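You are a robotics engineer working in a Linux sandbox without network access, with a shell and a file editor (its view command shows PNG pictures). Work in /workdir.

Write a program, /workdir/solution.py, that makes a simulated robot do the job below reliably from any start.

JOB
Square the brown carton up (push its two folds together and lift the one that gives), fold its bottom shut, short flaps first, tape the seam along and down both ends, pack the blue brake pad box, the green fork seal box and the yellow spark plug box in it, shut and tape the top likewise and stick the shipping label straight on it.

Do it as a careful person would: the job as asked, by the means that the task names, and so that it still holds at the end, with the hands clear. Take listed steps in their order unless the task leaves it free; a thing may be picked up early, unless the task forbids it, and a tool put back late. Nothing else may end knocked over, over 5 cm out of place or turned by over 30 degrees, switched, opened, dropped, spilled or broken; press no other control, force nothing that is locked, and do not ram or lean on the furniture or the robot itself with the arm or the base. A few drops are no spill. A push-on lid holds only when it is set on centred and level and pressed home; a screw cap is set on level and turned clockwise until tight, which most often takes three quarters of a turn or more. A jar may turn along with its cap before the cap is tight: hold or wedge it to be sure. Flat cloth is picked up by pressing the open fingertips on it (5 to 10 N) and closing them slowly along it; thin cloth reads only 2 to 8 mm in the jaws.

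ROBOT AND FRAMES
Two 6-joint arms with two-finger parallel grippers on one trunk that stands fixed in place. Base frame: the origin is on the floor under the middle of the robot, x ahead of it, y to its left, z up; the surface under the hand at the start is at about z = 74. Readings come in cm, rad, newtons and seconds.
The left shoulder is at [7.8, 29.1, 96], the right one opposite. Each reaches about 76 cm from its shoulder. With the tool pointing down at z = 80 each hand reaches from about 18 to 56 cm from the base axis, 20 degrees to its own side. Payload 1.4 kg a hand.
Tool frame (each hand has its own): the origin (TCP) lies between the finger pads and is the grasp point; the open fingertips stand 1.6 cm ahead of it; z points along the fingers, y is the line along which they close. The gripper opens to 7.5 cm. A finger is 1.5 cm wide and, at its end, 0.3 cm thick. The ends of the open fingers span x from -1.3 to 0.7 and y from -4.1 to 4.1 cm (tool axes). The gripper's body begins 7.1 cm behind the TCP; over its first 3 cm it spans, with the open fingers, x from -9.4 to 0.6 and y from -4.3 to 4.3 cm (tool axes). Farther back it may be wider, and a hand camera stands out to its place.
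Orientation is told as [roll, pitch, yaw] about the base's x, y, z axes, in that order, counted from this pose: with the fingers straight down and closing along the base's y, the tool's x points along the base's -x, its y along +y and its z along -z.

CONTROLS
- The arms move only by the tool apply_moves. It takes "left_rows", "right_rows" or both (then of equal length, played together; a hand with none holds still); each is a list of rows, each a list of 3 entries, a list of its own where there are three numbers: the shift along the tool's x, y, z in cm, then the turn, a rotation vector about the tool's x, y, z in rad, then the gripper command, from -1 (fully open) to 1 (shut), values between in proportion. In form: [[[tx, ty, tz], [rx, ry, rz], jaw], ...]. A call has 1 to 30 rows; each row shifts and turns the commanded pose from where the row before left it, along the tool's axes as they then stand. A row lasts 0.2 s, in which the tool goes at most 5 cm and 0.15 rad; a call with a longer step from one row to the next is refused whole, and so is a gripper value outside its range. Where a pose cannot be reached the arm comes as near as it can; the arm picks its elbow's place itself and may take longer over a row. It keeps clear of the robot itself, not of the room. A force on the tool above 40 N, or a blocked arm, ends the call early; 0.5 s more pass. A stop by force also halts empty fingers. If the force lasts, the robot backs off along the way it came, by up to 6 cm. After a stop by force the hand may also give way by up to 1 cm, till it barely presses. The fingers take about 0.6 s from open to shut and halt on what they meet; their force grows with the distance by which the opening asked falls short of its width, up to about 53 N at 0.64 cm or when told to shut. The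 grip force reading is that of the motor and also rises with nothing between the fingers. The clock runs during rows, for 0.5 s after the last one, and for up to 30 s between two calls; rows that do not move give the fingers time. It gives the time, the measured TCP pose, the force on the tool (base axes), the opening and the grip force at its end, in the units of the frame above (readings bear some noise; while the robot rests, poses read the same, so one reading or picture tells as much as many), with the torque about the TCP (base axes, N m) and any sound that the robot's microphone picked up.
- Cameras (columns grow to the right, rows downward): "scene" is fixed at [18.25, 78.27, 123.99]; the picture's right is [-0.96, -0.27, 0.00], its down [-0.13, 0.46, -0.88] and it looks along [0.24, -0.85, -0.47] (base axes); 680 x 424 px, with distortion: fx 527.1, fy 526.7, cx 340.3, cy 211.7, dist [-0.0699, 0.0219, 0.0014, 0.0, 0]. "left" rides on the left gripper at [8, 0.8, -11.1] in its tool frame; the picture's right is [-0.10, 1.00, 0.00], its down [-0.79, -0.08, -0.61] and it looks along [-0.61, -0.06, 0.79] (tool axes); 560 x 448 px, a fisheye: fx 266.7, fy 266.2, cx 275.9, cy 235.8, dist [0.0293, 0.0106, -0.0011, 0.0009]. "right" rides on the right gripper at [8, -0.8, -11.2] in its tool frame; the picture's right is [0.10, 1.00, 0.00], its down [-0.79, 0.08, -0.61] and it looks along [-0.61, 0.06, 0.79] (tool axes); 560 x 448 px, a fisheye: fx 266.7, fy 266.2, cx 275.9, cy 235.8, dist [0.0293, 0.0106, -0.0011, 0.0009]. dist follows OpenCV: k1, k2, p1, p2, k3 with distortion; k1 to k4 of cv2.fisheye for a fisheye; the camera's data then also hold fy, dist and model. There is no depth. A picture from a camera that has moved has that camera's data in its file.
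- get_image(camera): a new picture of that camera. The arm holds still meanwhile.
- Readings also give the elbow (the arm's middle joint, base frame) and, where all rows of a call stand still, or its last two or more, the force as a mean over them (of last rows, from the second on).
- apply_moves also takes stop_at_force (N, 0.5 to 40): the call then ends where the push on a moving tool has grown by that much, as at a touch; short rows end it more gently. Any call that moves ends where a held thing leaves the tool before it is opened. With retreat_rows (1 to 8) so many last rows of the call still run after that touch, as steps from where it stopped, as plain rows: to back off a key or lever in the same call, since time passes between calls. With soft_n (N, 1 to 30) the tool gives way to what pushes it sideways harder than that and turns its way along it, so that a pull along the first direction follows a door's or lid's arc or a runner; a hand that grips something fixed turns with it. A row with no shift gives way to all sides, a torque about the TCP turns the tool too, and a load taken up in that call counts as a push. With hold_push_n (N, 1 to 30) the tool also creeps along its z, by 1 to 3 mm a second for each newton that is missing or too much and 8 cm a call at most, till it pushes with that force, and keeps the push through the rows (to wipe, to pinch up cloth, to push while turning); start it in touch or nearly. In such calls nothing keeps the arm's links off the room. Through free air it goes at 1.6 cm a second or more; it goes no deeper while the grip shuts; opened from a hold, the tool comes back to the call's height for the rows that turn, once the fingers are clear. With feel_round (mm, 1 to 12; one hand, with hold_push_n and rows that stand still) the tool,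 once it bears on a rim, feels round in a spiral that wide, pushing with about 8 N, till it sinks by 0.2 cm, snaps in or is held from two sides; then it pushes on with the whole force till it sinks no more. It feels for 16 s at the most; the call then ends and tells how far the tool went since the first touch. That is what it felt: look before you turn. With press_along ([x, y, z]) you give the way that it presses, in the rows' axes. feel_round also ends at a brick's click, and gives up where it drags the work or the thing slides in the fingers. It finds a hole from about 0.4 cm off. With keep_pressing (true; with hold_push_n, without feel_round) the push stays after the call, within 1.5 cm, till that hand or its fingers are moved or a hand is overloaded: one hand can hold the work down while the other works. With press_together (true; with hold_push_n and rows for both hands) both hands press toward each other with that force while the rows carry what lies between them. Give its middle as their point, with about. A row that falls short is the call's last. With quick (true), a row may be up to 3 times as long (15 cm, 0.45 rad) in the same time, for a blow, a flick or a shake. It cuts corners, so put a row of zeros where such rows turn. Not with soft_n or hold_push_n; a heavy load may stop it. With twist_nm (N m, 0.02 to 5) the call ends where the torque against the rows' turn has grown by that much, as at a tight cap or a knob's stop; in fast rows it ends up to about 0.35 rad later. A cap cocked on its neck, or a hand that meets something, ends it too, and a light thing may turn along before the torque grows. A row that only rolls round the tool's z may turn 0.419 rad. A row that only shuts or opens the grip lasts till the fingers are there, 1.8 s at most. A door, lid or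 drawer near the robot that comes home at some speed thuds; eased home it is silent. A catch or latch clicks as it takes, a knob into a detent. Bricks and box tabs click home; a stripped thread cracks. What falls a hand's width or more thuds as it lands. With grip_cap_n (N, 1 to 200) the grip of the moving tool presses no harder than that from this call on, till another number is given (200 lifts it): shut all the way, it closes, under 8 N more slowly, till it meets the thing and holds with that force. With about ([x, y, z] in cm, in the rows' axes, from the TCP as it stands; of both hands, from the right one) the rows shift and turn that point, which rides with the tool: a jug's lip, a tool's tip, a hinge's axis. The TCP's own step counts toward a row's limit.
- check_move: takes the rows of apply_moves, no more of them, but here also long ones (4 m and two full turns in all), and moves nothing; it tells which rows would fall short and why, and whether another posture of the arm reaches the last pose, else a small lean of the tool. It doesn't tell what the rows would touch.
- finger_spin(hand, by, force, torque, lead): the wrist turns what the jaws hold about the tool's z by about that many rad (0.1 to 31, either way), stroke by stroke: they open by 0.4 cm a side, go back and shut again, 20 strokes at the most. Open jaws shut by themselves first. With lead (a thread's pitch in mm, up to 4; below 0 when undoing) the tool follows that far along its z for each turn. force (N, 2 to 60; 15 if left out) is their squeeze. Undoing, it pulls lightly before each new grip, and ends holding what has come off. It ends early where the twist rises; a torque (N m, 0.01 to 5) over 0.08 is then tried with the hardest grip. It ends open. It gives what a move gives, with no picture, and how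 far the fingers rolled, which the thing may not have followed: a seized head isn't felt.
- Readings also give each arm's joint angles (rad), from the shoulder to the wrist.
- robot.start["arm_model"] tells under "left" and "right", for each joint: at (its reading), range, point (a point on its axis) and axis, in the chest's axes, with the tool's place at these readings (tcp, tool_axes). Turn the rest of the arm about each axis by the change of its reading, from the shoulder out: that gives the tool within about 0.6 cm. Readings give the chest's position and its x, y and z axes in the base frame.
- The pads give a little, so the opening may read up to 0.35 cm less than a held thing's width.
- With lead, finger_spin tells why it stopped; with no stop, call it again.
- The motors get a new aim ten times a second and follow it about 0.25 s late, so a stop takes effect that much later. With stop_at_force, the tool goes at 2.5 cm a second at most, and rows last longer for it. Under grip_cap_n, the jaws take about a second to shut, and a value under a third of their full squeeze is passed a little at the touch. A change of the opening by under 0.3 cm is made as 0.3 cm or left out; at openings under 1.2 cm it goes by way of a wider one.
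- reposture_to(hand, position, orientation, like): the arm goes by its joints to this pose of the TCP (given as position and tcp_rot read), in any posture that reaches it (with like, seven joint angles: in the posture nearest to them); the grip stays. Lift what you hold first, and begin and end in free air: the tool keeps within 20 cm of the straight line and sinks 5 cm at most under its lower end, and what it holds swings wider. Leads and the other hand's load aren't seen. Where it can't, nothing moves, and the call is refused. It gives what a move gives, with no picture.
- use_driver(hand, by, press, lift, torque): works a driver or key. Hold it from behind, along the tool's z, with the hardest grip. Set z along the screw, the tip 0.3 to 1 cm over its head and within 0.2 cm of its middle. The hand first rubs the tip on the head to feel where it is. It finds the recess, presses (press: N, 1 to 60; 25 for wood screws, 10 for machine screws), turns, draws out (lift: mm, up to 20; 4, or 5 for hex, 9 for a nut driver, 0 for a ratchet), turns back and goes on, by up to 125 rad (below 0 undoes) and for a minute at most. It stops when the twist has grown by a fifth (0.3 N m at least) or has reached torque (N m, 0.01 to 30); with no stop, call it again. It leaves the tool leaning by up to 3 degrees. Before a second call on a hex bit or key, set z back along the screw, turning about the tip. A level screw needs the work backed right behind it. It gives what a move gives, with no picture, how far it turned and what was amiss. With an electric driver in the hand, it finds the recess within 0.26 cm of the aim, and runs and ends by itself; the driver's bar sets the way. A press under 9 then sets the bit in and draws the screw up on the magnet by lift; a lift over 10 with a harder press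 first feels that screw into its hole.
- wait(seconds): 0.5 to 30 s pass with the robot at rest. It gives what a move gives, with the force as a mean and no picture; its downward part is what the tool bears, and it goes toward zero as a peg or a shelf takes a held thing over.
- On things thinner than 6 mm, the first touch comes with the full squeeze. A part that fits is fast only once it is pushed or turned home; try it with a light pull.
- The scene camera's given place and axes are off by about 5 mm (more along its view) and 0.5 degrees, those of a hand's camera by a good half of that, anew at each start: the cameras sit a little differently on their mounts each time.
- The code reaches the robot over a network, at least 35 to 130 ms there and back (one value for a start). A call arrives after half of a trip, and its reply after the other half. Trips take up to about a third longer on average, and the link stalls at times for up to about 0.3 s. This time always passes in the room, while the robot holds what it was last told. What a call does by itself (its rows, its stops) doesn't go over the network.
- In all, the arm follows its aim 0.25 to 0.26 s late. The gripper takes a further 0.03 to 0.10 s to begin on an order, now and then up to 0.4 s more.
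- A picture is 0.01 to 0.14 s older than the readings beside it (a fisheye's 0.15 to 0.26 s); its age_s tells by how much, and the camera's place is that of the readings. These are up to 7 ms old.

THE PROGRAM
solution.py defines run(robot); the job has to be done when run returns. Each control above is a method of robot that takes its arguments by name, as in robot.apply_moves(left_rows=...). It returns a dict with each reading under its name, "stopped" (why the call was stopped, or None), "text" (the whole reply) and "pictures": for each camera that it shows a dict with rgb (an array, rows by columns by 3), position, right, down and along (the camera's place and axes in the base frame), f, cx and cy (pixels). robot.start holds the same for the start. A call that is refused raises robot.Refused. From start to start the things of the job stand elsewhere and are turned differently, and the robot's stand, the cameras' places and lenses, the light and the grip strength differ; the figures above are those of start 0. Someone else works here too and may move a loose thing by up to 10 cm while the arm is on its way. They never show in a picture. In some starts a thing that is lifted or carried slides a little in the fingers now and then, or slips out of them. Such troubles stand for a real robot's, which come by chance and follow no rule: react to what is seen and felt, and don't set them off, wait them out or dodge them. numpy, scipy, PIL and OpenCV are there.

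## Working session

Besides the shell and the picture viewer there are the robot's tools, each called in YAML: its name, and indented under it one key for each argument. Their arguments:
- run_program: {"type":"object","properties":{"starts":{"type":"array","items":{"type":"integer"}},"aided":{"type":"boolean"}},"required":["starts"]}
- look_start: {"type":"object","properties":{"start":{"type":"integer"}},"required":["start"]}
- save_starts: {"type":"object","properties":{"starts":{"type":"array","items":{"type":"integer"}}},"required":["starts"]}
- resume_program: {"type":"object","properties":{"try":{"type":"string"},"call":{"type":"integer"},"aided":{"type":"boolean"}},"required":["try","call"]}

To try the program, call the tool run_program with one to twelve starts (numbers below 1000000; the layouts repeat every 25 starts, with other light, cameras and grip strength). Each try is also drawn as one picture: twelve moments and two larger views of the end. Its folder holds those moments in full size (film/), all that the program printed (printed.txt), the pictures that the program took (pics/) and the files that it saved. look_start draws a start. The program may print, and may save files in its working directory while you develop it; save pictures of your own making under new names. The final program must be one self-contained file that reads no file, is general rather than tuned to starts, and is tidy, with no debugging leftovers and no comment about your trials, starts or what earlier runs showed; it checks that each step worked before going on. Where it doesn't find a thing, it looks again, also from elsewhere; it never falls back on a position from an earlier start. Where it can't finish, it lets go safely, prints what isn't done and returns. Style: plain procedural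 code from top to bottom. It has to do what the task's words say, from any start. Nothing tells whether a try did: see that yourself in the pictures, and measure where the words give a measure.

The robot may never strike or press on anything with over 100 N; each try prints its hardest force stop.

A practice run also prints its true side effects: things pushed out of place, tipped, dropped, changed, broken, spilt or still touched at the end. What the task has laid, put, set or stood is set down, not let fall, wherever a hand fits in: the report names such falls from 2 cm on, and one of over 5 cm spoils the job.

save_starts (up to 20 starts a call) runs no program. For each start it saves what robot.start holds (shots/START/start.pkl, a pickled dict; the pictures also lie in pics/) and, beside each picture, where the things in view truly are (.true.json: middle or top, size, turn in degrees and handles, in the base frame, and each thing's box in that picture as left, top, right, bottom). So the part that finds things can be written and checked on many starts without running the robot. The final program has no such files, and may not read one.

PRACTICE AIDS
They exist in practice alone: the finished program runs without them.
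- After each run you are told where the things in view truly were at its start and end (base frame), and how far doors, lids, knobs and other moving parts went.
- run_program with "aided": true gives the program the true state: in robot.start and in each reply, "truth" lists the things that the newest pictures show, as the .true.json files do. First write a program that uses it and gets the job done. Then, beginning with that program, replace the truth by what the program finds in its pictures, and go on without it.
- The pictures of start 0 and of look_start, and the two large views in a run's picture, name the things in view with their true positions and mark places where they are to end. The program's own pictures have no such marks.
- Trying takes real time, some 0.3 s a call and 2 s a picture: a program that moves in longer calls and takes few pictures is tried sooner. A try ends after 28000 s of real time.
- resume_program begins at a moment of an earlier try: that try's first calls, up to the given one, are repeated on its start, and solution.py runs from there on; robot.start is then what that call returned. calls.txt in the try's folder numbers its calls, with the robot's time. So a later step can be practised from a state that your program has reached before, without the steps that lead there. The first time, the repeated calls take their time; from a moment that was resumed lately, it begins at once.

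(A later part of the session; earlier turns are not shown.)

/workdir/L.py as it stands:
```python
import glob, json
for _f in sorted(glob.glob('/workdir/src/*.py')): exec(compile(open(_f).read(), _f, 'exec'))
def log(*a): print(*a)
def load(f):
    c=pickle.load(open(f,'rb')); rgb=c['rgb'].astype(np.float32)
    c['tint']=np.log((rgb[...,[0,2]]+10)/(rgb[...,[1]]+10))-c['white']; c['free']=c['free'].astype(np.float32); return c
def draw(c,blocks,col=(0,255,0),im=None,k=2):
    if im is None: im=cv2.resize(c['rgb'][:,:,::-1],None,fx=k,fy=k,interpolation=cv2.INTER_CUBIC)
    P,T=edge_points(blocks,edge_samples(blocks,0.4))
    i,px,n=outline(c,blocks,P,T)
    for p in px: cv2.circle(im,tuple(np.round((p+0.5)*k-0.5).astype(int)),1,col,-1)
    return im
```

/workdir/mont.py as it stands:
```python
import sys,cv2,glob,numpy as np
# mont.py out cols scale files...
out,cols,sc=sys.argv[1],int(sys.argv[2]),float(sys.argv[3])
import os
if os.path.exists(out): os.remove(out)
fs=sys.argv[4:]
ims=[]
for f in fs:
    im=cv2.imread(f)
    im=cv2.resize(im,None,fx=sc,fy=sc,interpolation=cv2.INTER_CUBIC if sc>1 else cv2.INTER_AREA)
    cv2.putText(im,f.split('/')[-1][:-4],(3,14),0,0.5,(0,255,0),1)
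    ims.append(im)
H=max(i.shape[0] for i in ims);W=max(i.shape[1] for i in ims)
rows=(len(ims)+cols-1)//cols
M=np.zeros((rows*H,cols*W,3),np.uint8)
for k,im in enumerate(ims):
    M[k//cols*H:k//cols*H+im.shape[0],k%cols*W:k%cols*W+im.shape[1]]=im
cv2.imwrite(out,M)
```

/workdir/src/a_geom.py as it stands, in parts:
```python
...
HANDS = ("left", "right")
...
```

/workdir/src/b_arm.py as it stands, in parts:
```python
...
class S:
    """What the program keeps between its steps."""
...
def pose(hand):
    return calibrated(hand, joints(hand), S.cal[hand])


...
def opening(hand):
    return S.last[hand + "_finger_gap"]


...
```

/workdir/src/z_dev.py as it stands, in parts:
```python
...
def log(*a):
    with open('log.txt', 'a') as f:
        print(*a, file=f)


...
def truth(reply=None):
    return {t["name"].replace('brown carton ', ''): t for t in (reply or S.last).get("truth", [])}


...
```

```bash
cd /workdir; cut -c1-215 runs/067_start1/log.txt | head -120
```

```text
flat carton 46.5 -20.5 0.0 0.78
calibration [ 47.79 -12.53  -0.24] [0.91 1.   0.99 0.98 1.   1.   1.   1.   0.97 0.99 0.94 0.94 0.93 0.97 0.94 1.   1.   0.96 1.   1.   0.91]
== seek_supplies 45.78602451411508 17.470832671436227
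tray [45.08 17.29 79.99] [23.84 16.1 ]
label [58.16 14.37 65.86] 0.62 0.2
blue [ 46.53  24.34 169.89] 0.86 0.72
green [ 43.79   8.95 169.71] 0.63 0.75
yellow [ 45.56  17.   169.07] 0.82 0.44
tray [45.23 17.36 80.54] [23.76 16.03]
label [58.01 13.36 44.44] 0.73 0.15
blue [ 46.52  24.32 169.65] 0.53 0.7
green [ 42.08   1.87 104.35] 0.21 0.23
yellow [ 45.58  17.03 169.07] 0.58 0.47
tray [44.95 17.19 80.54] [23.84 16.52]
label [59.35 12.38 -0.45] 0.86 0.98
blue [ 46.47  24.6  169.76] 0.85 0.99
green [ 43.75   9.84 165.33] 0.87 0.76
yellow [ 45.78  17.08 170.79] 0.85 0.79
== seek_gun 50.78602451411508 -51.52916732856377
gun [ 64.83 -63.49 -20.84] 0.83 0.74
decide set the gun down [ 36.83 -63.86  28.63] 1.0
spots work [ 46. -23. 125.] turning [ 44. -18.  92.] home [ 65. -63. -21.] rest [ 55. -57.  29.]
== move_gun
gun [ 64.68 -63.5  -20.88] 0.75 0.82
decide take the gun [20.  0.] 1.0
gun again [0.06 0.22 0.42] 0.6833333333333333
gun    #89 [48.0, -12.0, 74.2] -90.0 0 rw=2 R[ 48.5 -53.9  78.4] e[ 0.2 -0.1 -0.1] F[ 0  0 -6] g2.2
put    #95 [48.0, -12.0, 74.2] -90.0 0 rw=2 R[ 37.4 -62.9  75.4] e[-0.1  0.6 -0.1] F[0 0 5] g2.2
gun [ 55.28 -56.98  28.28] 0.58 0.76
checkpoint ready call 100
== square_up
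carton [ 0.1  -0.04  0.16  1.37] [0.99 0.99 0.99] [0.96 0.98 0.99] err [-0.14 -0.56 -0.1 ] spread 0.07 sq 2.0
decide hold the left fold [15. 30.] 1.0
decide slide the carton [15. 30.] 1.0
decide lift the right fold [11.19] 1.0
decide bend the walls [28. 50.] 1.0
carton [-0.03  0.16 -0.23  1.65] [0.99 0.87 1.  ] [0.97 0.95 0.99] err [-0.17 -0.4  -0.06] spread 0.05 sq 2.0
in     #122 [48.0, -11.4, 74.2] -90.0 0 lw=2 L[45.8 -1.1 74.1] e[-0.4 -0.2 -0.3] F[-2  7  6] g0.0 R[ 45.7 -38.6  74.5] e[-0.4  0.7 -0.2] F[ 2 -6  1] g1.2
F      #123 [47.9, -11.3, 74.2] -90.0 0 lw=2 L[45.8 -1.  74. ] e[-0.4 -0.1 -0.4] F[-3 16  7] g0.0 R[ 45.6 -38.6  74.5] e[-0.5  0.7 -0.4] F[  2 -14  -1] g1.2
a8     #124 [47.8, -11.4, 74.2] -90.0 0 lw=11 L[45.8 -0.9 73.9] e[-0.4 -0.  -0.4] F[-2 21  5] g0.0 R[ 45.5 -38.4  76.7] e[-0.6  0.8  0.4] F[ -1 -18   1] g1.1
a18    #125 [47.8, -11.4, 74.2] -90.0 0 lw=19 L[45.8 -1.  74. ] e[-0.4 -0.1 -0.4] F[-2 20  6] g0.0 R[ 45.5 -37.8  78.7] e[-0.6  0.7 -0. ] F[  0 -16   2] g1.2
a32    #126 [47.8, -11.4, 74.2] -90.0 0 lw=36 L[45.8 -1.  74. ] e[-0.4 -0.1 -0.4] F[-2 14  6] g0.0 R[ 45.5 -35.8  82.7] e[-0.6  1.2  0.6] F[  3 -13   5] g1.2
a48    #127 [47.8, -11.5, 74.2] -90.0 0 lw=54 L[45.8 -1.1 74. ] e[-0.4 -0.2 -0.3] F[-2 12  7] g0.0 R[ 45.6 -32.7  85.9] e[-0.6  1.6  0.6] F[ 2 -8  5] g1.2
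a62    #128 [47.8, -11.6, 74.3] -90.0 1 lw=67 L[45.8 -1.1 74.1] e[-0.4 -0.2 -0.3] F[-2  7  7] g0.0 R[ 45.5 -29.8  87.6] e[-0.6  1.6  0.2] F[ 4 -5  3] g1.3
nest   #129 [48.6, -11.5, 74.3] -86.0 1 lw=78 L[45.8 -1.1 74.1] e[-0.4 -0.2 -0.3] F[-3  8  7] g0.0 R[ 47.6 -27.5  87.8] e[-0.4  0.2  0.5] F[ 2 -4  2] g3.1
up     #130 [48.6, -11.4, 74.9] -85.0 4 lw=83 L[45.5 -1.1 75.2] e[-0.7  0.1 -1. ] F[ 1  2 -3] g0.0 R[ 47.9 -27.3  87.9] e[-0.1 -0.6  0.1] F[ 1 -5  5] g3.1
slid   #131 [49.0, -14.5, 75.2] -83.0 5 lw=82 L[45.6 -4.2 75.8] e[-0.6 -0.1 -0.4] F[-4  7 -1] g0.0 R[ 48.6 -30.8  87.9] e[ 0.7 -1.1  0.1] F[-2 -1  4] g3.1
a78    #132 [49.0, -14.5, 75.3] -84.0 5 lw=94 R[ 48.2 -28.1  88.3] e[ 0.2  0.2 -0.1] F[ 3 -2  6] g3.1
a95    #135 [49.0, -14.3, 74.2] -84.0 0 fb=1 lw=103 R[ 47.7 -24.2  88.1] e[-0.3  0.2 -0.7] F[ 4 -1  5] g3.1
a118   #136 [49.0, -14.3, 74.2] -84.0 0 fb=1 lw=125 R[ 47.3 -19.4  86.3] e[-0.7 -0.4 -1.1] F[3 1 4] g3.1
a122   #137 [49.0, -14.3, 74.2] -84.0 0 fb=1 lw=129 R[ 47.2 -18.5  85.7] e[-0.9 -0.5 -1.2] F[0 0 5] g3.1
a126   #138 [48.9, -14.3, 74.2] -84.0 0 fb=1 lw=133 R[ 47.1 -17.8  85. ] e[-0.9 -0.5 -1.3] F[-2  2  4] g3.1
held   #139 [49.0, -14.4, 74.2] -84.0 0 fb=1 lw=133 L[27.6 36.4 98.5] e[-0.   0.2 -0. ] F[ 1 -1  1] g0.0 R[ 47.1 -17.7  85. ] e[-0.9 -0.5 -1.4] F[-3  1  3] g3.1
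free   #141 [48.8, -15.8, 74.2] -85.0 0 fb=1 lw=90 L[27.5 36.4 98.5] e[-0.1  0.2 -0. ] F[2 0 1] g0.0 R[ 48.1 -28.7  92. ] e[ 0.1 -0.2 -0.3] F[ 1  0 -2] g3.1
carton [ 1.01 -0.47  5.31 89.35] [0.96 0.82 0.92] [0.99 0.98 0.99] err [ 0.01 -0.55 -0.03] spread 0.03 sq 89.5
checkpoint square call 147
== tip_over -1
carton [-0.12  0.    0.06 89.69] [0.92 0.59 0.98] [0.99 0.97 0.98] err [-0.11 -0.54 -0.03] spread 0.04 sq 89.5
decide clamp the carton [63.89 -6.4   0.22 26.23] 1.0
decide clamp the carton [64.47  5.81  0.3  25.33] 0.98
carton [ 0.03  0.17 -0.71 88.76] [0.96 0.28 0.83] [0.99 0.95 0.99] err [-0.08 -0.37 -0.03] spread 0.08 sq 89.5
clamp  #169 [49.0, -15.5, 74.2] -86.0 0 fb=1 lw=89 L[45.5 -1.7 81.2] e[-0.2 -0.3  0.2] F[-3 10  2] g7.4 R[ 47.7 -31.2  81. ] e[-0.2  0.1 -0.1] F[ 3 -9 -2] g7.4
half   #170 [40.0, -16.8, 85.1] -86.0 57 fb=1 lw=87 L[44.4 -2.5 91.1] e[ 0.5 -0.3  0.4] F[-4 10  0] g7.4 R[ 46.2 -32.1  91. ] e[0.5 0.1 0.4] F[-3 -7 -1] g7.4
turned #171 [36.9, -17.6, 87.1] -87.0 87 fb=1 lw=87 L[43.9 -3.2 89.3] e[ 0.6 -0.2 -0.1] F[-6 10 -2] g7.4 R[ 45.  -32.7  89.5] e[0.3 0.3 0. ] F[-5 -7 -2] g7.4
down   #172 [36.5, -17.7, 86.7] -86.0 90 fb=1 lw=86 L[43.4 -3.5 88.8] e[ 0.1 -0.5  0.4] F[3 6 3] g7.5 R[ 44.9 -32.9  88.5] e[0.2 0.1 0. ] F[  0 -10   2] g7.4
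free   #174 [36.4, -17.7, 86.6] -86.0 90 fb=1 lw=86 L[43.1 -0.2 88.2] e[-0.1 -0.1 -0.2] F[ 6 -3 -1] g7.5 R[ 44.7 -36.1  88.5] e[-0.1 -0.1  0. ] F[-5  2 -1] g7.5
carton [-0.02  1.1   2.94 86.16] [0.94 0.61 0.9 ] [0.97 0.97 0.99] err [ 0.05 -0.57  0.  ] spread 0.05 sq 85.9
checkpoint stand call 180
== fold_right_flap 152
carton [-0.01  0.23 -0.   92.79] [0.95 0.46 0.86] [0.98 0.94 1.  ] err [ 0.04 -0.34  0.  ] spread 0.14 sq 85.9
decide clamp the carton [35.03 35.46 -0.19 25.53] 1.0
decide clamp the carton [49.33 57.18 -0.36 23.49] 1.0
carton [-0.25 -0.15 -0.01 93.86] [0.91 0.22 0.82] [0.98 0.95 0.99] err [-0.21 -0.49  0.  ] spread 0.05 sq 85.9
clamp  #195 [36.4, -16.9, 86.7] -85.0 90 fb=1 rb=2 ft=1 lw=89 L[43.3 -2.1 89. ] e[-0.1 -0.3  0.2] F[-4 11  0] g7.4 R[ 46.2 -31.8  88.9] e[-0.1 -0.  -0.2] F[  2 -10   0] g7.4
half   #196 [38.3, -22.5, 87.8] -71.0 89 fb=1 rb=2 ft=1 lw=92 L[40.9 -6.2 90.4] e[ 0.2 -0.8  0.6] F[-5 10 -2] g7.4 R[ 51.2 -33.9  89.8] e[-0.  -0.3 -0.5] F[-1 -5 -2] g7.4
turned #197 [40.5, -27.6, 87.8] -55.0 90 fb=1 rb=1 ft=1 lw=93 L[ 38.5 -11.1  90.4] e[ 0.2 -1.   0.6] F[-6 10 -1] g7.4 R[ 56.  -34.9  89.8] e[ 0.2 -0.3 -0.5] F[-1 -4 -2] g7.4
down   #198 [40.2, -27.1, 86.9] -56.0 90 fb=1 rb=1 ft=1 lw=93 L[ 38.2 -10.5  89.4] e[-0.  -0.4  0.6] F[-4  7  2] g7.4 R[ 55.6 -34.5  89. ] e[-0.2  0.1 -0.3] F[ 5 -6  2] g7.4
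free   #200 [40.1, -27.0, 86.6] -56.0 90 fb=1 rb=1 ft=1 lw=92 L[36.4 -7.6 88.6] e[-0.1  0.1 -0.2] F[ 2 -4  0] g7.5 R[ 57.7 -37.2  89.3] e[ 0.2 -0.2 -0.1] F[-4  4 -1] g7.5
carton [ 0.28  0.04 -0.16 88.55] [0.99 0.58 0.83] [0.98 0.95 0.99] err [-0.02 -0.46  0.  ] spread 0.06 sq 91.7
decide hold the carton [48.81  7.32] 1.0
carton [-0.06  0.07 -0.53 87.44] [0.98 0.64 0.92] [0.99 0.98 0.99] err [-0.07 -0.38  0.  ] spread 0.07 sq 91.7
pinch  #219 [40.2, -27.0, 86.6] -56.0 90 rb=1 ft=1 lw=92 L[ 36.7 -22.6  96.9] e[-0.  -0.   0.1] F[-1  3  0] g0.3 R[ 27.3 -44.2  98.3] e[-0.3  0.  -0.2] F[0 0 1] g7.5
decide fold a short flap [26.18  0.03  0.44] 0.56
a30    #224 [40.3, -26.9, 86.6] -55.0 90 fb=-1 rb=16 lw=101 L[ 36.7 -22.6  96.9] e[-0.  -0.1  0.1] F[-2  4  1] g0.3 R[ 53.  -33.7  97. ] e[ 0.5 -0.9  0.5] F[ 6 -6  4] g7.4
a60    #225 [40.4, -26.7, 86.6] -55.0 90 fb=-2 rb=22 ft=-1 lw=100 L[ 36.7 -22.5  96.9] e[0.  0.  0.1] F[-3  3  1] g0.3 R[ 53.1 -33.   96.5] e[ 1.8 -1.8  2.3] F[ 4 -6  9] g7.4
a90    #226 [40.4, -26.7, 86.6] -55.0 90 fb=-3 rb=28 ft=-1 lw=100 L[ 36.7 -22.5  96.8] e[0.  0.1 0. ] F[-2  3  1] g0.3 R[ 53.9 -32.8  94.9] e[ 2.7 -1.7  3.6] F[ 1 -3 15] g7.4
TROUBLE a short flap does not give
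== fold_right_flap 152
carton [ -3.48   6.97 -10.37  91.14] [0.89 0.6  0.73] [0.98 0.97 0.98] err [-0.18 -0.37  0.  ] spread 0.09 sq 87.6
decide clamp the carton [35. 35.  0. 25.] 1.0
decide clamp the carton [49.33 56.58 -0.48 23.51] 1.0
carton [ 0.99  0.69 -4.11 91.56] [0.94 0.68 0.76] [0.95 0.96 1.  ] err [-0.12 -0.55  0.  ] spread 0.06 sq 87.4
TROUBLE the carton has moved
== fold_right_flap 152
carton [ 0.12  0.05  0.58 92.42] [0.87 0.52 0.77] [0.96 0.96 0.98] err [ 0.02 -0.5   0.  ] spread 0.04 sq 87.4
decide clamp the carton [35.21 35.47  0.23 25.47] 1.0
decide clamp the carton [49.33 57.18 -0.36 23.49] 1.0
carton [-0.25 -0.04  0.18 92.95] [1.   0.78 0.7 ] [0.96 0.94 0.99] err [-0.25 -0.54  0.  ] spread 0.06 sq 87.4
clamp  #267 [36.8, -17.4, 86.6] -70.0 90 fb=1 rb=10 ft=-1 lw=89 L[39.4 -1.2 89.4] e[ 0.1 -0.4  0.6] F[-5 11  0] g7.4 R[ 50.2 -29.   89.1] e[ 0.2 -0.1 -0.1] F[  6 -10   0] g7.4
half   #268 [38.6, -22.5, 87.2] -63.0 87 fb=1 rb=10 ft=-1 lw=91 L[39.  -6.  90.4] e[ 0.3 -0.6  0.6] F[-6 11 -1] g7.4 R[ 53.  -32.1  89.8] e[ 0.  -0.2 -0.4] F[ 1 -5 -1] g7.4
turned #269 [40.5, -27.2, 86.8] -55.0 84 fb=1 rb=10 ft=-1 lw=91 L[ 38.4 -10.9  90.4] e[ 0.2 -0.8  0.6] F[-6 11 -2] g7.4 R[ 55.9 -34.8  89.9] e[ 0.1 -0.2 -0.4] F[ 1 -2 -1] g7.4
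down   #270 [40.4, -27.1, 86.6] -55.0 87 fb=1 rb=10 ft=2 lw=90 L[ 38.4 -10.6  89.7] e[ 0.2 -0.5  0.9] F[-4  6  3] g7.4 R[ 56.  -34.5  89.6] e[0.2 0.  0.3] F[ 5 -5  2] g7.4
free   #272 [40.0, -26.8, 86.6] -56.0 90 fb=1 rb=10 ft=1 lw=90 L[36.6 -7.4 88.7] e[ 0.1  0.2 -0.1] F[ 1 -3  0] g7.5 R[ 57.7 -37.1  89.4] e[ 0.2 -0.1  0. ] F[-4  3 -1] g7.5
carton [ 0.38 -0.07  0.67 90.92] [0.93 0.82 0.61] [0.98 0.97 0.97] err [-0.02 -0.56  0.  ] spread 0.23 sq 89.8
decide hold the carton [48.89  7.27] 1.0
carton [-0.06  0.13 -1.62 89.7 ] [0.98 0.59 0.94] [0.98 0.98 1.  ] err [-0.1  -0.39  0.  ] spread 0.06 sq 89.8
pinch  #288 [40.1, -26.8, 86.6] -56.0 90 rb=10 ft=1 lw=90 L[ 36.6 -22.3  96.7] e[-0.   0.  -0.1] F[ 3 -5  1] g0.3 R[ 27.3 -44.3  98.5] e[-0.2 -0.  -0. ] F[0 0 0] g7.5
decide fold a short flap [25.12  0.24  0.82] 0.63
a30    #293 [40.1, -26.7, 86.6] -56.0 90 rb=21 ft=1 lw=98 L[ 36.6 -22.3  96.7] e[-0.   0.1 -0.1] F[ 2 -2  2] g0.3 R[ 52.4 -33.6  96.9] e[ 0.2 -0.4  0.4] F[ 5 -4  3] g7.2
a60    #294 [40.1, -26.6, 86.6] -56.0 90 fb=-1 rb=25 lw=97 L[ 36.6 -22.2  96.7] e[-0.1  0.1 -0.1] F[ 2 -3  1] g0.3 R[ 52.8 -33.1  95.9] e[ 1.7 -1.7  1.7] F[ 5 -6  7] g7.2
a90    #295 [40.1, -26.5, 86.6] -56.0 90 fb=-1 rb=29 lw=97 L[ 36.6 -22.2  96.7] e[-0.1  0.2 -0.1] F[ 2 -2  0] g0.3 R[ 53.7 -33.2  94.2] e[ 2.7 -1.8  2.9] F[ 1 -4 10] g7.2
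TROUBLE a short flap does not give
== fold_right_flap 152
carton [-3.56  5.26 -5.84 90.72] [0.81 0.61 0.72] [0.99 0.96 0.99] err [-0.21 -0.36  0.  ] spread 0.09 sq 88.2
decide clamp the carton [35. 35.  0. 25.] 1.0
decide clamp the carton [51.45 56.93  0.01 23.67] 1.0
carton [ 0.09 -0.22  0.72 91.17] [0.85 0.64 0.61] [0.99 0.96 0.98] err [-0.12 -0.58  0.  ] spread 0.05 sq 88.2
clamp  #318 [36.4, -21.1, 86.6] -61.0 90 rb=12 lw=88 L[36.7 -4.6 89.5] e[ 0.3 -0.3  0.7] F[-7 11  0] g7.4 R[ 51.3 -30.5  89. ] e[ 0.  -0.1 -0.2] F[ 8 -9 -1] g7.4
half   #319 [38.2, -24.4, 87.3] -57.0 88 rb=12 lw=88 L[37.5 -7.8 90.2] e[ 0.2 -0.6  0.4] F[-6 10 -1] g7.4 R[ 53.5 -32.7  90.1] e[-0.  -0.2 -0.2] F[ 0 -3 -1] g7.4
turned #320 [40.1, -27.3, 87.2] -54.0 87 rb=12 lw=88 L[ 38.3 -10.8  90.2] e[ 0.1 -0.7  0.4] F[-6 10 -2] g7.4 R[ 55.9 -34.7  90. ] e[ 0.1 -0.2 -0.3] F[ 0 -3 -1] g7.4
```

```bash
cd /workdir; ls dev; grep -n "def " dev/f.py dev/g.py dev/h.py | cut -c1-140; grep -n -A48 "def crimp" dev/h.py | cut -c1-200 | head -90
```

```text
e1.py
e10.py
e11.py
e12.py
e13.py
e14.py
e15.py
e16.py
e17.py
e18.py
e19.py
e2.py
e20.py
e21.py
e22.py
e23.py
e24.py
e25.py
e26.py
e27.py
e28.py
e29.py
e3.py
e30.py
e31.py
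e32.py
e4.py
e5.py
e6.py
e7.py
e8.py
e9.py
f.py
g.py
h.py
lib.py
model.py
p1.py
room1.py
sq.py
th.py
dev/f.py:2:def true_standing(height=12.6):
dev/f.py:12:def pinch(hand, place, shape, flap):
dev/f.py:17:    def pose_at(x, way, up=0.0):
dev/f.py:20:    def judge(x, way):
dev/f.py:35:def folding(hand, place, shape, flap, held, limit):
dev/f.py:39:    def blocks(angle):
dev/f.py:42:    def face(angle, aside=0.0):
dev/f.py:46:    def pose_at(hand, x, angle):
dev/f.py:55:def folder(hand, face, route):
dev/f.py:56:    def go(a, b, f):
dev/f.py:65:def hold(s):
dev/f.py:69:def crimp(hand, place, shape, flap, seconds=6):
dev/f.py:76:    def pose_at(x, k):
dev/f.py:82:    def judge(x):
dev/f.py:100:def bent_up(shape, **angles):
dev/f.py:106:def on_flap(place, shape, flap, angle, reach, aside):
dev/f.py:112:def fold(hand, pose_at, place, shape, flap, force, end, holder=None):
dev/f.py:138:def shut_long(place, shape):
dev/f.py:141:    def state(far, near):
dev/f.py:143:    def left_pose(x, angle):
dev/f.py:147:    def grip_pose(x, up=0.0):
dev/f.py:149:    def judge(x):
dev/f.py:162:    def pose_at(hand, x, angle):
dev/g.py:5:def carried(frame, blocks):
dev/g.py:8:def corners(b):
dev/g.py:11:def gripping(gun, grip):
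dev/g.py:14:def intool(grip, *a):
dev/g.py:17:def rep(tag, hands=HANDS):
dev/g.py:22:def take_gun(gun, grip):
dev/g.py:32:def put_gun(gun, grip):
dev/g.py:40:def gun_at(x, y, yaw):
dev/g.py:46:def taping(place, along, high, lean, aside=0.0):
dev/g.py:54:def rep(tag, hands=HANDS):
dev/h.py:2:def swung(goal, hinge, axis, angle):
dev/h.py:7:def crease(place, shape, flap, limit=84, seconds=6):
dev/h.py:13:    def pose_at(x, angle, back=0.0):
dev/h.py:18:    def judge(x):
dev/h.py:42:def press_shut(place, shape, aside=5.0, force=18):
dev/h.py:45:    def pose_at(x, high):
dev/h.py:48:    def judge(x):
```

```bash
cd /workdir; sed -n 35,98p dev/f.py | cut -c1-190; cat dev/e20.py | cut -c1-160 | head -40
```

```text
def folding(hand, place, shape, flap, held, limit):
    square, lower, upper = shape
    toward = np.sign((panels(place, *shape)[3 * held][0] - place[0]) @ panels(place, *shape)[3 * flap][1][:, 1])

    def blocks(angle):
        return panels(place, square, lower, [angle if k == flap else a for k, a in enumerate(upper)])

    def face(angle, aside=0.0):
        c, A, _ = blocks(max(angle, 0))[3 * flap + 2]
        return c + A @ vec(np.interp(angle, (30, 70, 120, 150), (6.0, 6.5, 5.5, 5.0)) - FLAP / 2, aside, -BOARD / 2 + min(angle, 0) / 10), -A[:, 2]

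    def pose_at(hand, x, angle):
        aside = np.clip(x[3], -0.5, 0.5) if flap % 2 else np.clip(x[3], -4, 4)
        return fingertips(*face(angle, aside), leaning(x))

    fixed = surroundings("carton")
    return face, plan("fold the flap", pose_at, (limit, 0.8 * limit, 0.55 * limit, 0.25 * limit, -18), lambda a: fixed + blocks(max(a, 0)),
                      {hand: outward(hand, place[0], 25, 0)}, (20, 20, 35, 2), 0)


def folder(hand, face, route):
    def go(a, b, f):
        n = int(abs(b - a) / 4.5) + 2
        play({hand: [route(hand, t) for t in np.linspace(a, b, n)[1:]]}, {hand: -f * face(b)[1]}); th('a%d' % b)
    travel(hand, route(hand, -18), 0)
    S.push[hand] = (np.zeros(3), TIP)
    settle(hand)
    return go


def hold(s):
    S.last = S.robot.wait(seconds=s); th('held%d' % s)


def crimp(hand, place, shape, flap, seconds=6):
    square, lower, upper = shape
    c, A, s = panels(place, *shape)[3 * flap]
    hinge, inward = c + s[0] * EZ, A[:, 2]
    left = np.sign(inward[1])
    stages = [(4.8, 4.0, 6.0, upper[flap]), (4.8, 0, 6.0, 90), (4.8, -3.1, 6.0, 123), (3.3, -3.1, 3.8, 135), (1.85, -3.1, 2.1, 152)]

    def pose_at(x, k):
        far, high, gap, _ = stages[k]
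        R = tool(heading(left * inward) - 90, x[0], 0, left * x[1])
        return at(hinge + far * inward + high * EZ + x[2] * A[:, 1], R, TIP + left * gap / 2 * EY)

    fixed = surroundings("carton")
    def judge(x):
        yield (22 - x[1]) / 5
        yield (5.5 - abs(x[2]))
        for k in (4, 2, 0):
            yield ease(hand, pose_at(x, k), fixed + panels(place, square, lower, [stages[k][3] if i == flap else a for i, a in enumerate(upper)]), stages[k][2], touching=True)
    x, e = choose(judge, (5, 12, 0), (10, 6, 3))
    log('crimp', hand, flap, x, e)
    travel(hand, pose_at(x, 0), 6.0); settle(hand)
    S.push[hand] = (np.zeros(3), TIP)
    for k in range(1, 5):
        move(v=0.6, n=4, gap={hand: stages[k][2]}, push={hand: -2.3 * EZ}, **{hand: pose_at(x, k)}); th('k%d' % k, [hand])
    hold(seconds)
    move(n=5, gap={hand: 6.0}, push={hand: 0 * EZ}, **{hand: pose_at(x, 2)})
    move(v=1, **{hand: pose_at(x, 0)}); th('free', [hand])


FAR, LEFT, NEAR, RIGHT = range(4)

def run(robot):
    restore(robot)
    pl = standing(42, -14.3, 103, 12.6); shape = (92.5, (0,) * 4, (0, 92, 0, 95))
    if S.robot.start['time'] > 1 and 'brown carton' in truth():
        pl, sq = true_standing(); log(pl[0], sq)
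    S.room['carton'] = panels(pl, *shape)
    shut_long(pl, shape)
    travel('right', PARK['right'], OPEN)
    gun = gun_at(40, -62, 30)
    take_gun(gun, WORK_GRIP)
    checkpoint('shut', pl=pl)
    shot('scene', 'a')
```

```bash
cd /workdir; ls runs/067_start1 runs/067_start1/pics | head -60 | tr '\n' ' '; du -sh runs; df -h . | tail -1; grep -n get_image runs/067_start1/calls.txt | sed -n 20,28p
```

```text
runs/067_start1: calls.txt ck_ready.pkl ck_square.pkl ck_stand.pkl film film.png log.txt p_gun85.pkl p_gun85.png p_held90.pkl p_held90.png pics printed.txt solution.py  runs/067_start1/pics: 000_left.json 000_left.png 000_right.json 000_right.png 000_scene.json 000_scene.png 002_scene.json 002_scene.png 006_left.json 006_left.png 010_left.json 010_left.png 014_left.json 014_left.png 018_left.json 018_left.png 021_left.json 021_left.png 025_left.json 025_left.png 029_left.json 029_left.png 033_left.json 033_left.png 037_left.json 037_left.png 042_left.json 042_left.png 047_right.json 047_right.png 051_right.json 051_right.png 055_right.json 055_right.png 059_right.json 059_right.png 063_right.json 063_right.png 067_right.json 067_right.png 070_right.json 070_right.png 075_right.json 935M	runs
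/dev/vda        252G  2.6G   79G   4% /
62:62 122.6 s get_image
66:66 133.4 s get_image
70:70 146.0 s get_image
73:73 149.3 s get_image
76:76 155.8 s get_image
79:79 159.9 s get_image
82:82 162.7 s get_image
85:85 166.3 s get_image
90:90 173.7 s get_image
```

```bash
cd /workdir; cat >> src/z_dev.py <<'EOF'


_look = look
def look(name):
    cam = _look(name)
    meta = {k: v for k, v in cam.items() if k not in ('tint', 'rgb', 'free')} | dict(
        free=np.packbits(cam['free'] > 0.5), white=S.white.get(name), truth=truth(), hand={h: pose(h) for h in HANDS}, n=getattr(S.robot, 'n', 0),
        state={k: getattr(S, k) for k in ('cal', 'room', 'spot', 'place', 'shape', 'thing', 'grip')}, gaps={h: opening(h) for h in HANDS})
    with open('cams.pkl', 'ab') as f:
        pickle.dump(meta, f)
    return cam
EOF
cat >> L.py <<'EOF'
def cams_of(run):
    d=glob.glob(f'/workdir/runs/{run}*')[0]; out={}
    with open(d+'/cams.pkl','rb') as f:
        while True:
            try: c=pickle.load(f)
            except EOFError: break
            out[c['n']]=dict(c,dir=d)
    return out
def full(c):
    import os
    c=dict(c); rgb=cv2.imread(f"{c['dir']}/pics/{c['n']:03d}_{c['name']}.png")[:,:,::-1].copy(); c['rgb']=rgb; rgb=rgb.astype(np.float32)
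    c['tint']=np.log((rgb[...,[0,2]]+10)/(rgb[...,[1]]+10))-c['white']; c['free']=np.unpackbits(c['free']).reshape(rgb.shape[:2]).astype(np.float32)
    for k,v in c['state'].items(): setattr(S,k,v)
    return c
EOF
python3 mont.py /tmp/a.png 3 0.8 runs/067_start1/pics/079_left.png runs/067_start1/pics/082_left.png runs/067_start1/pics/08[3-5]_left.png 2>/dev/null; ls runs/067_start1/pics | grep png | sed -n 24,34p | tr '\n' ' '
```

```text
084_right.png 089_left.png 093_left.png 096_left.png 100_right.png 103_right.png 106_right.png 112_right.png 124_right.png 128_scene.png 129_left.png 
```

```bash
cd /workdir; sed -i "s/free=np.packbits(cam\['free'\] > 0.5),/free=np.packbits(cam['free'] > 0.5), png=cv2.imencode('.png', cam['rgb'], [cv2.IMWRITE_PNG_COMPRESSION, 1])[1],/" src/z_dev.py; sed -i "s|rgb=cv2.imread(f\"{c\['dir'\]}/pics/{c\['n'\]:03d}_{c\['name'\]}.png\")\[:,:,::-1\].copy()|rgb=cv2.imdecode(c['png'],1)|" L.py; grep -c imdecode L.py; python3 mont.py /tmp/a.png 3 0.8 runs/067_start1/pics/089_left.png runs/067_start1/pics/093_left.png runs/067_start1/pics/096_left.png
```

```text
1
```

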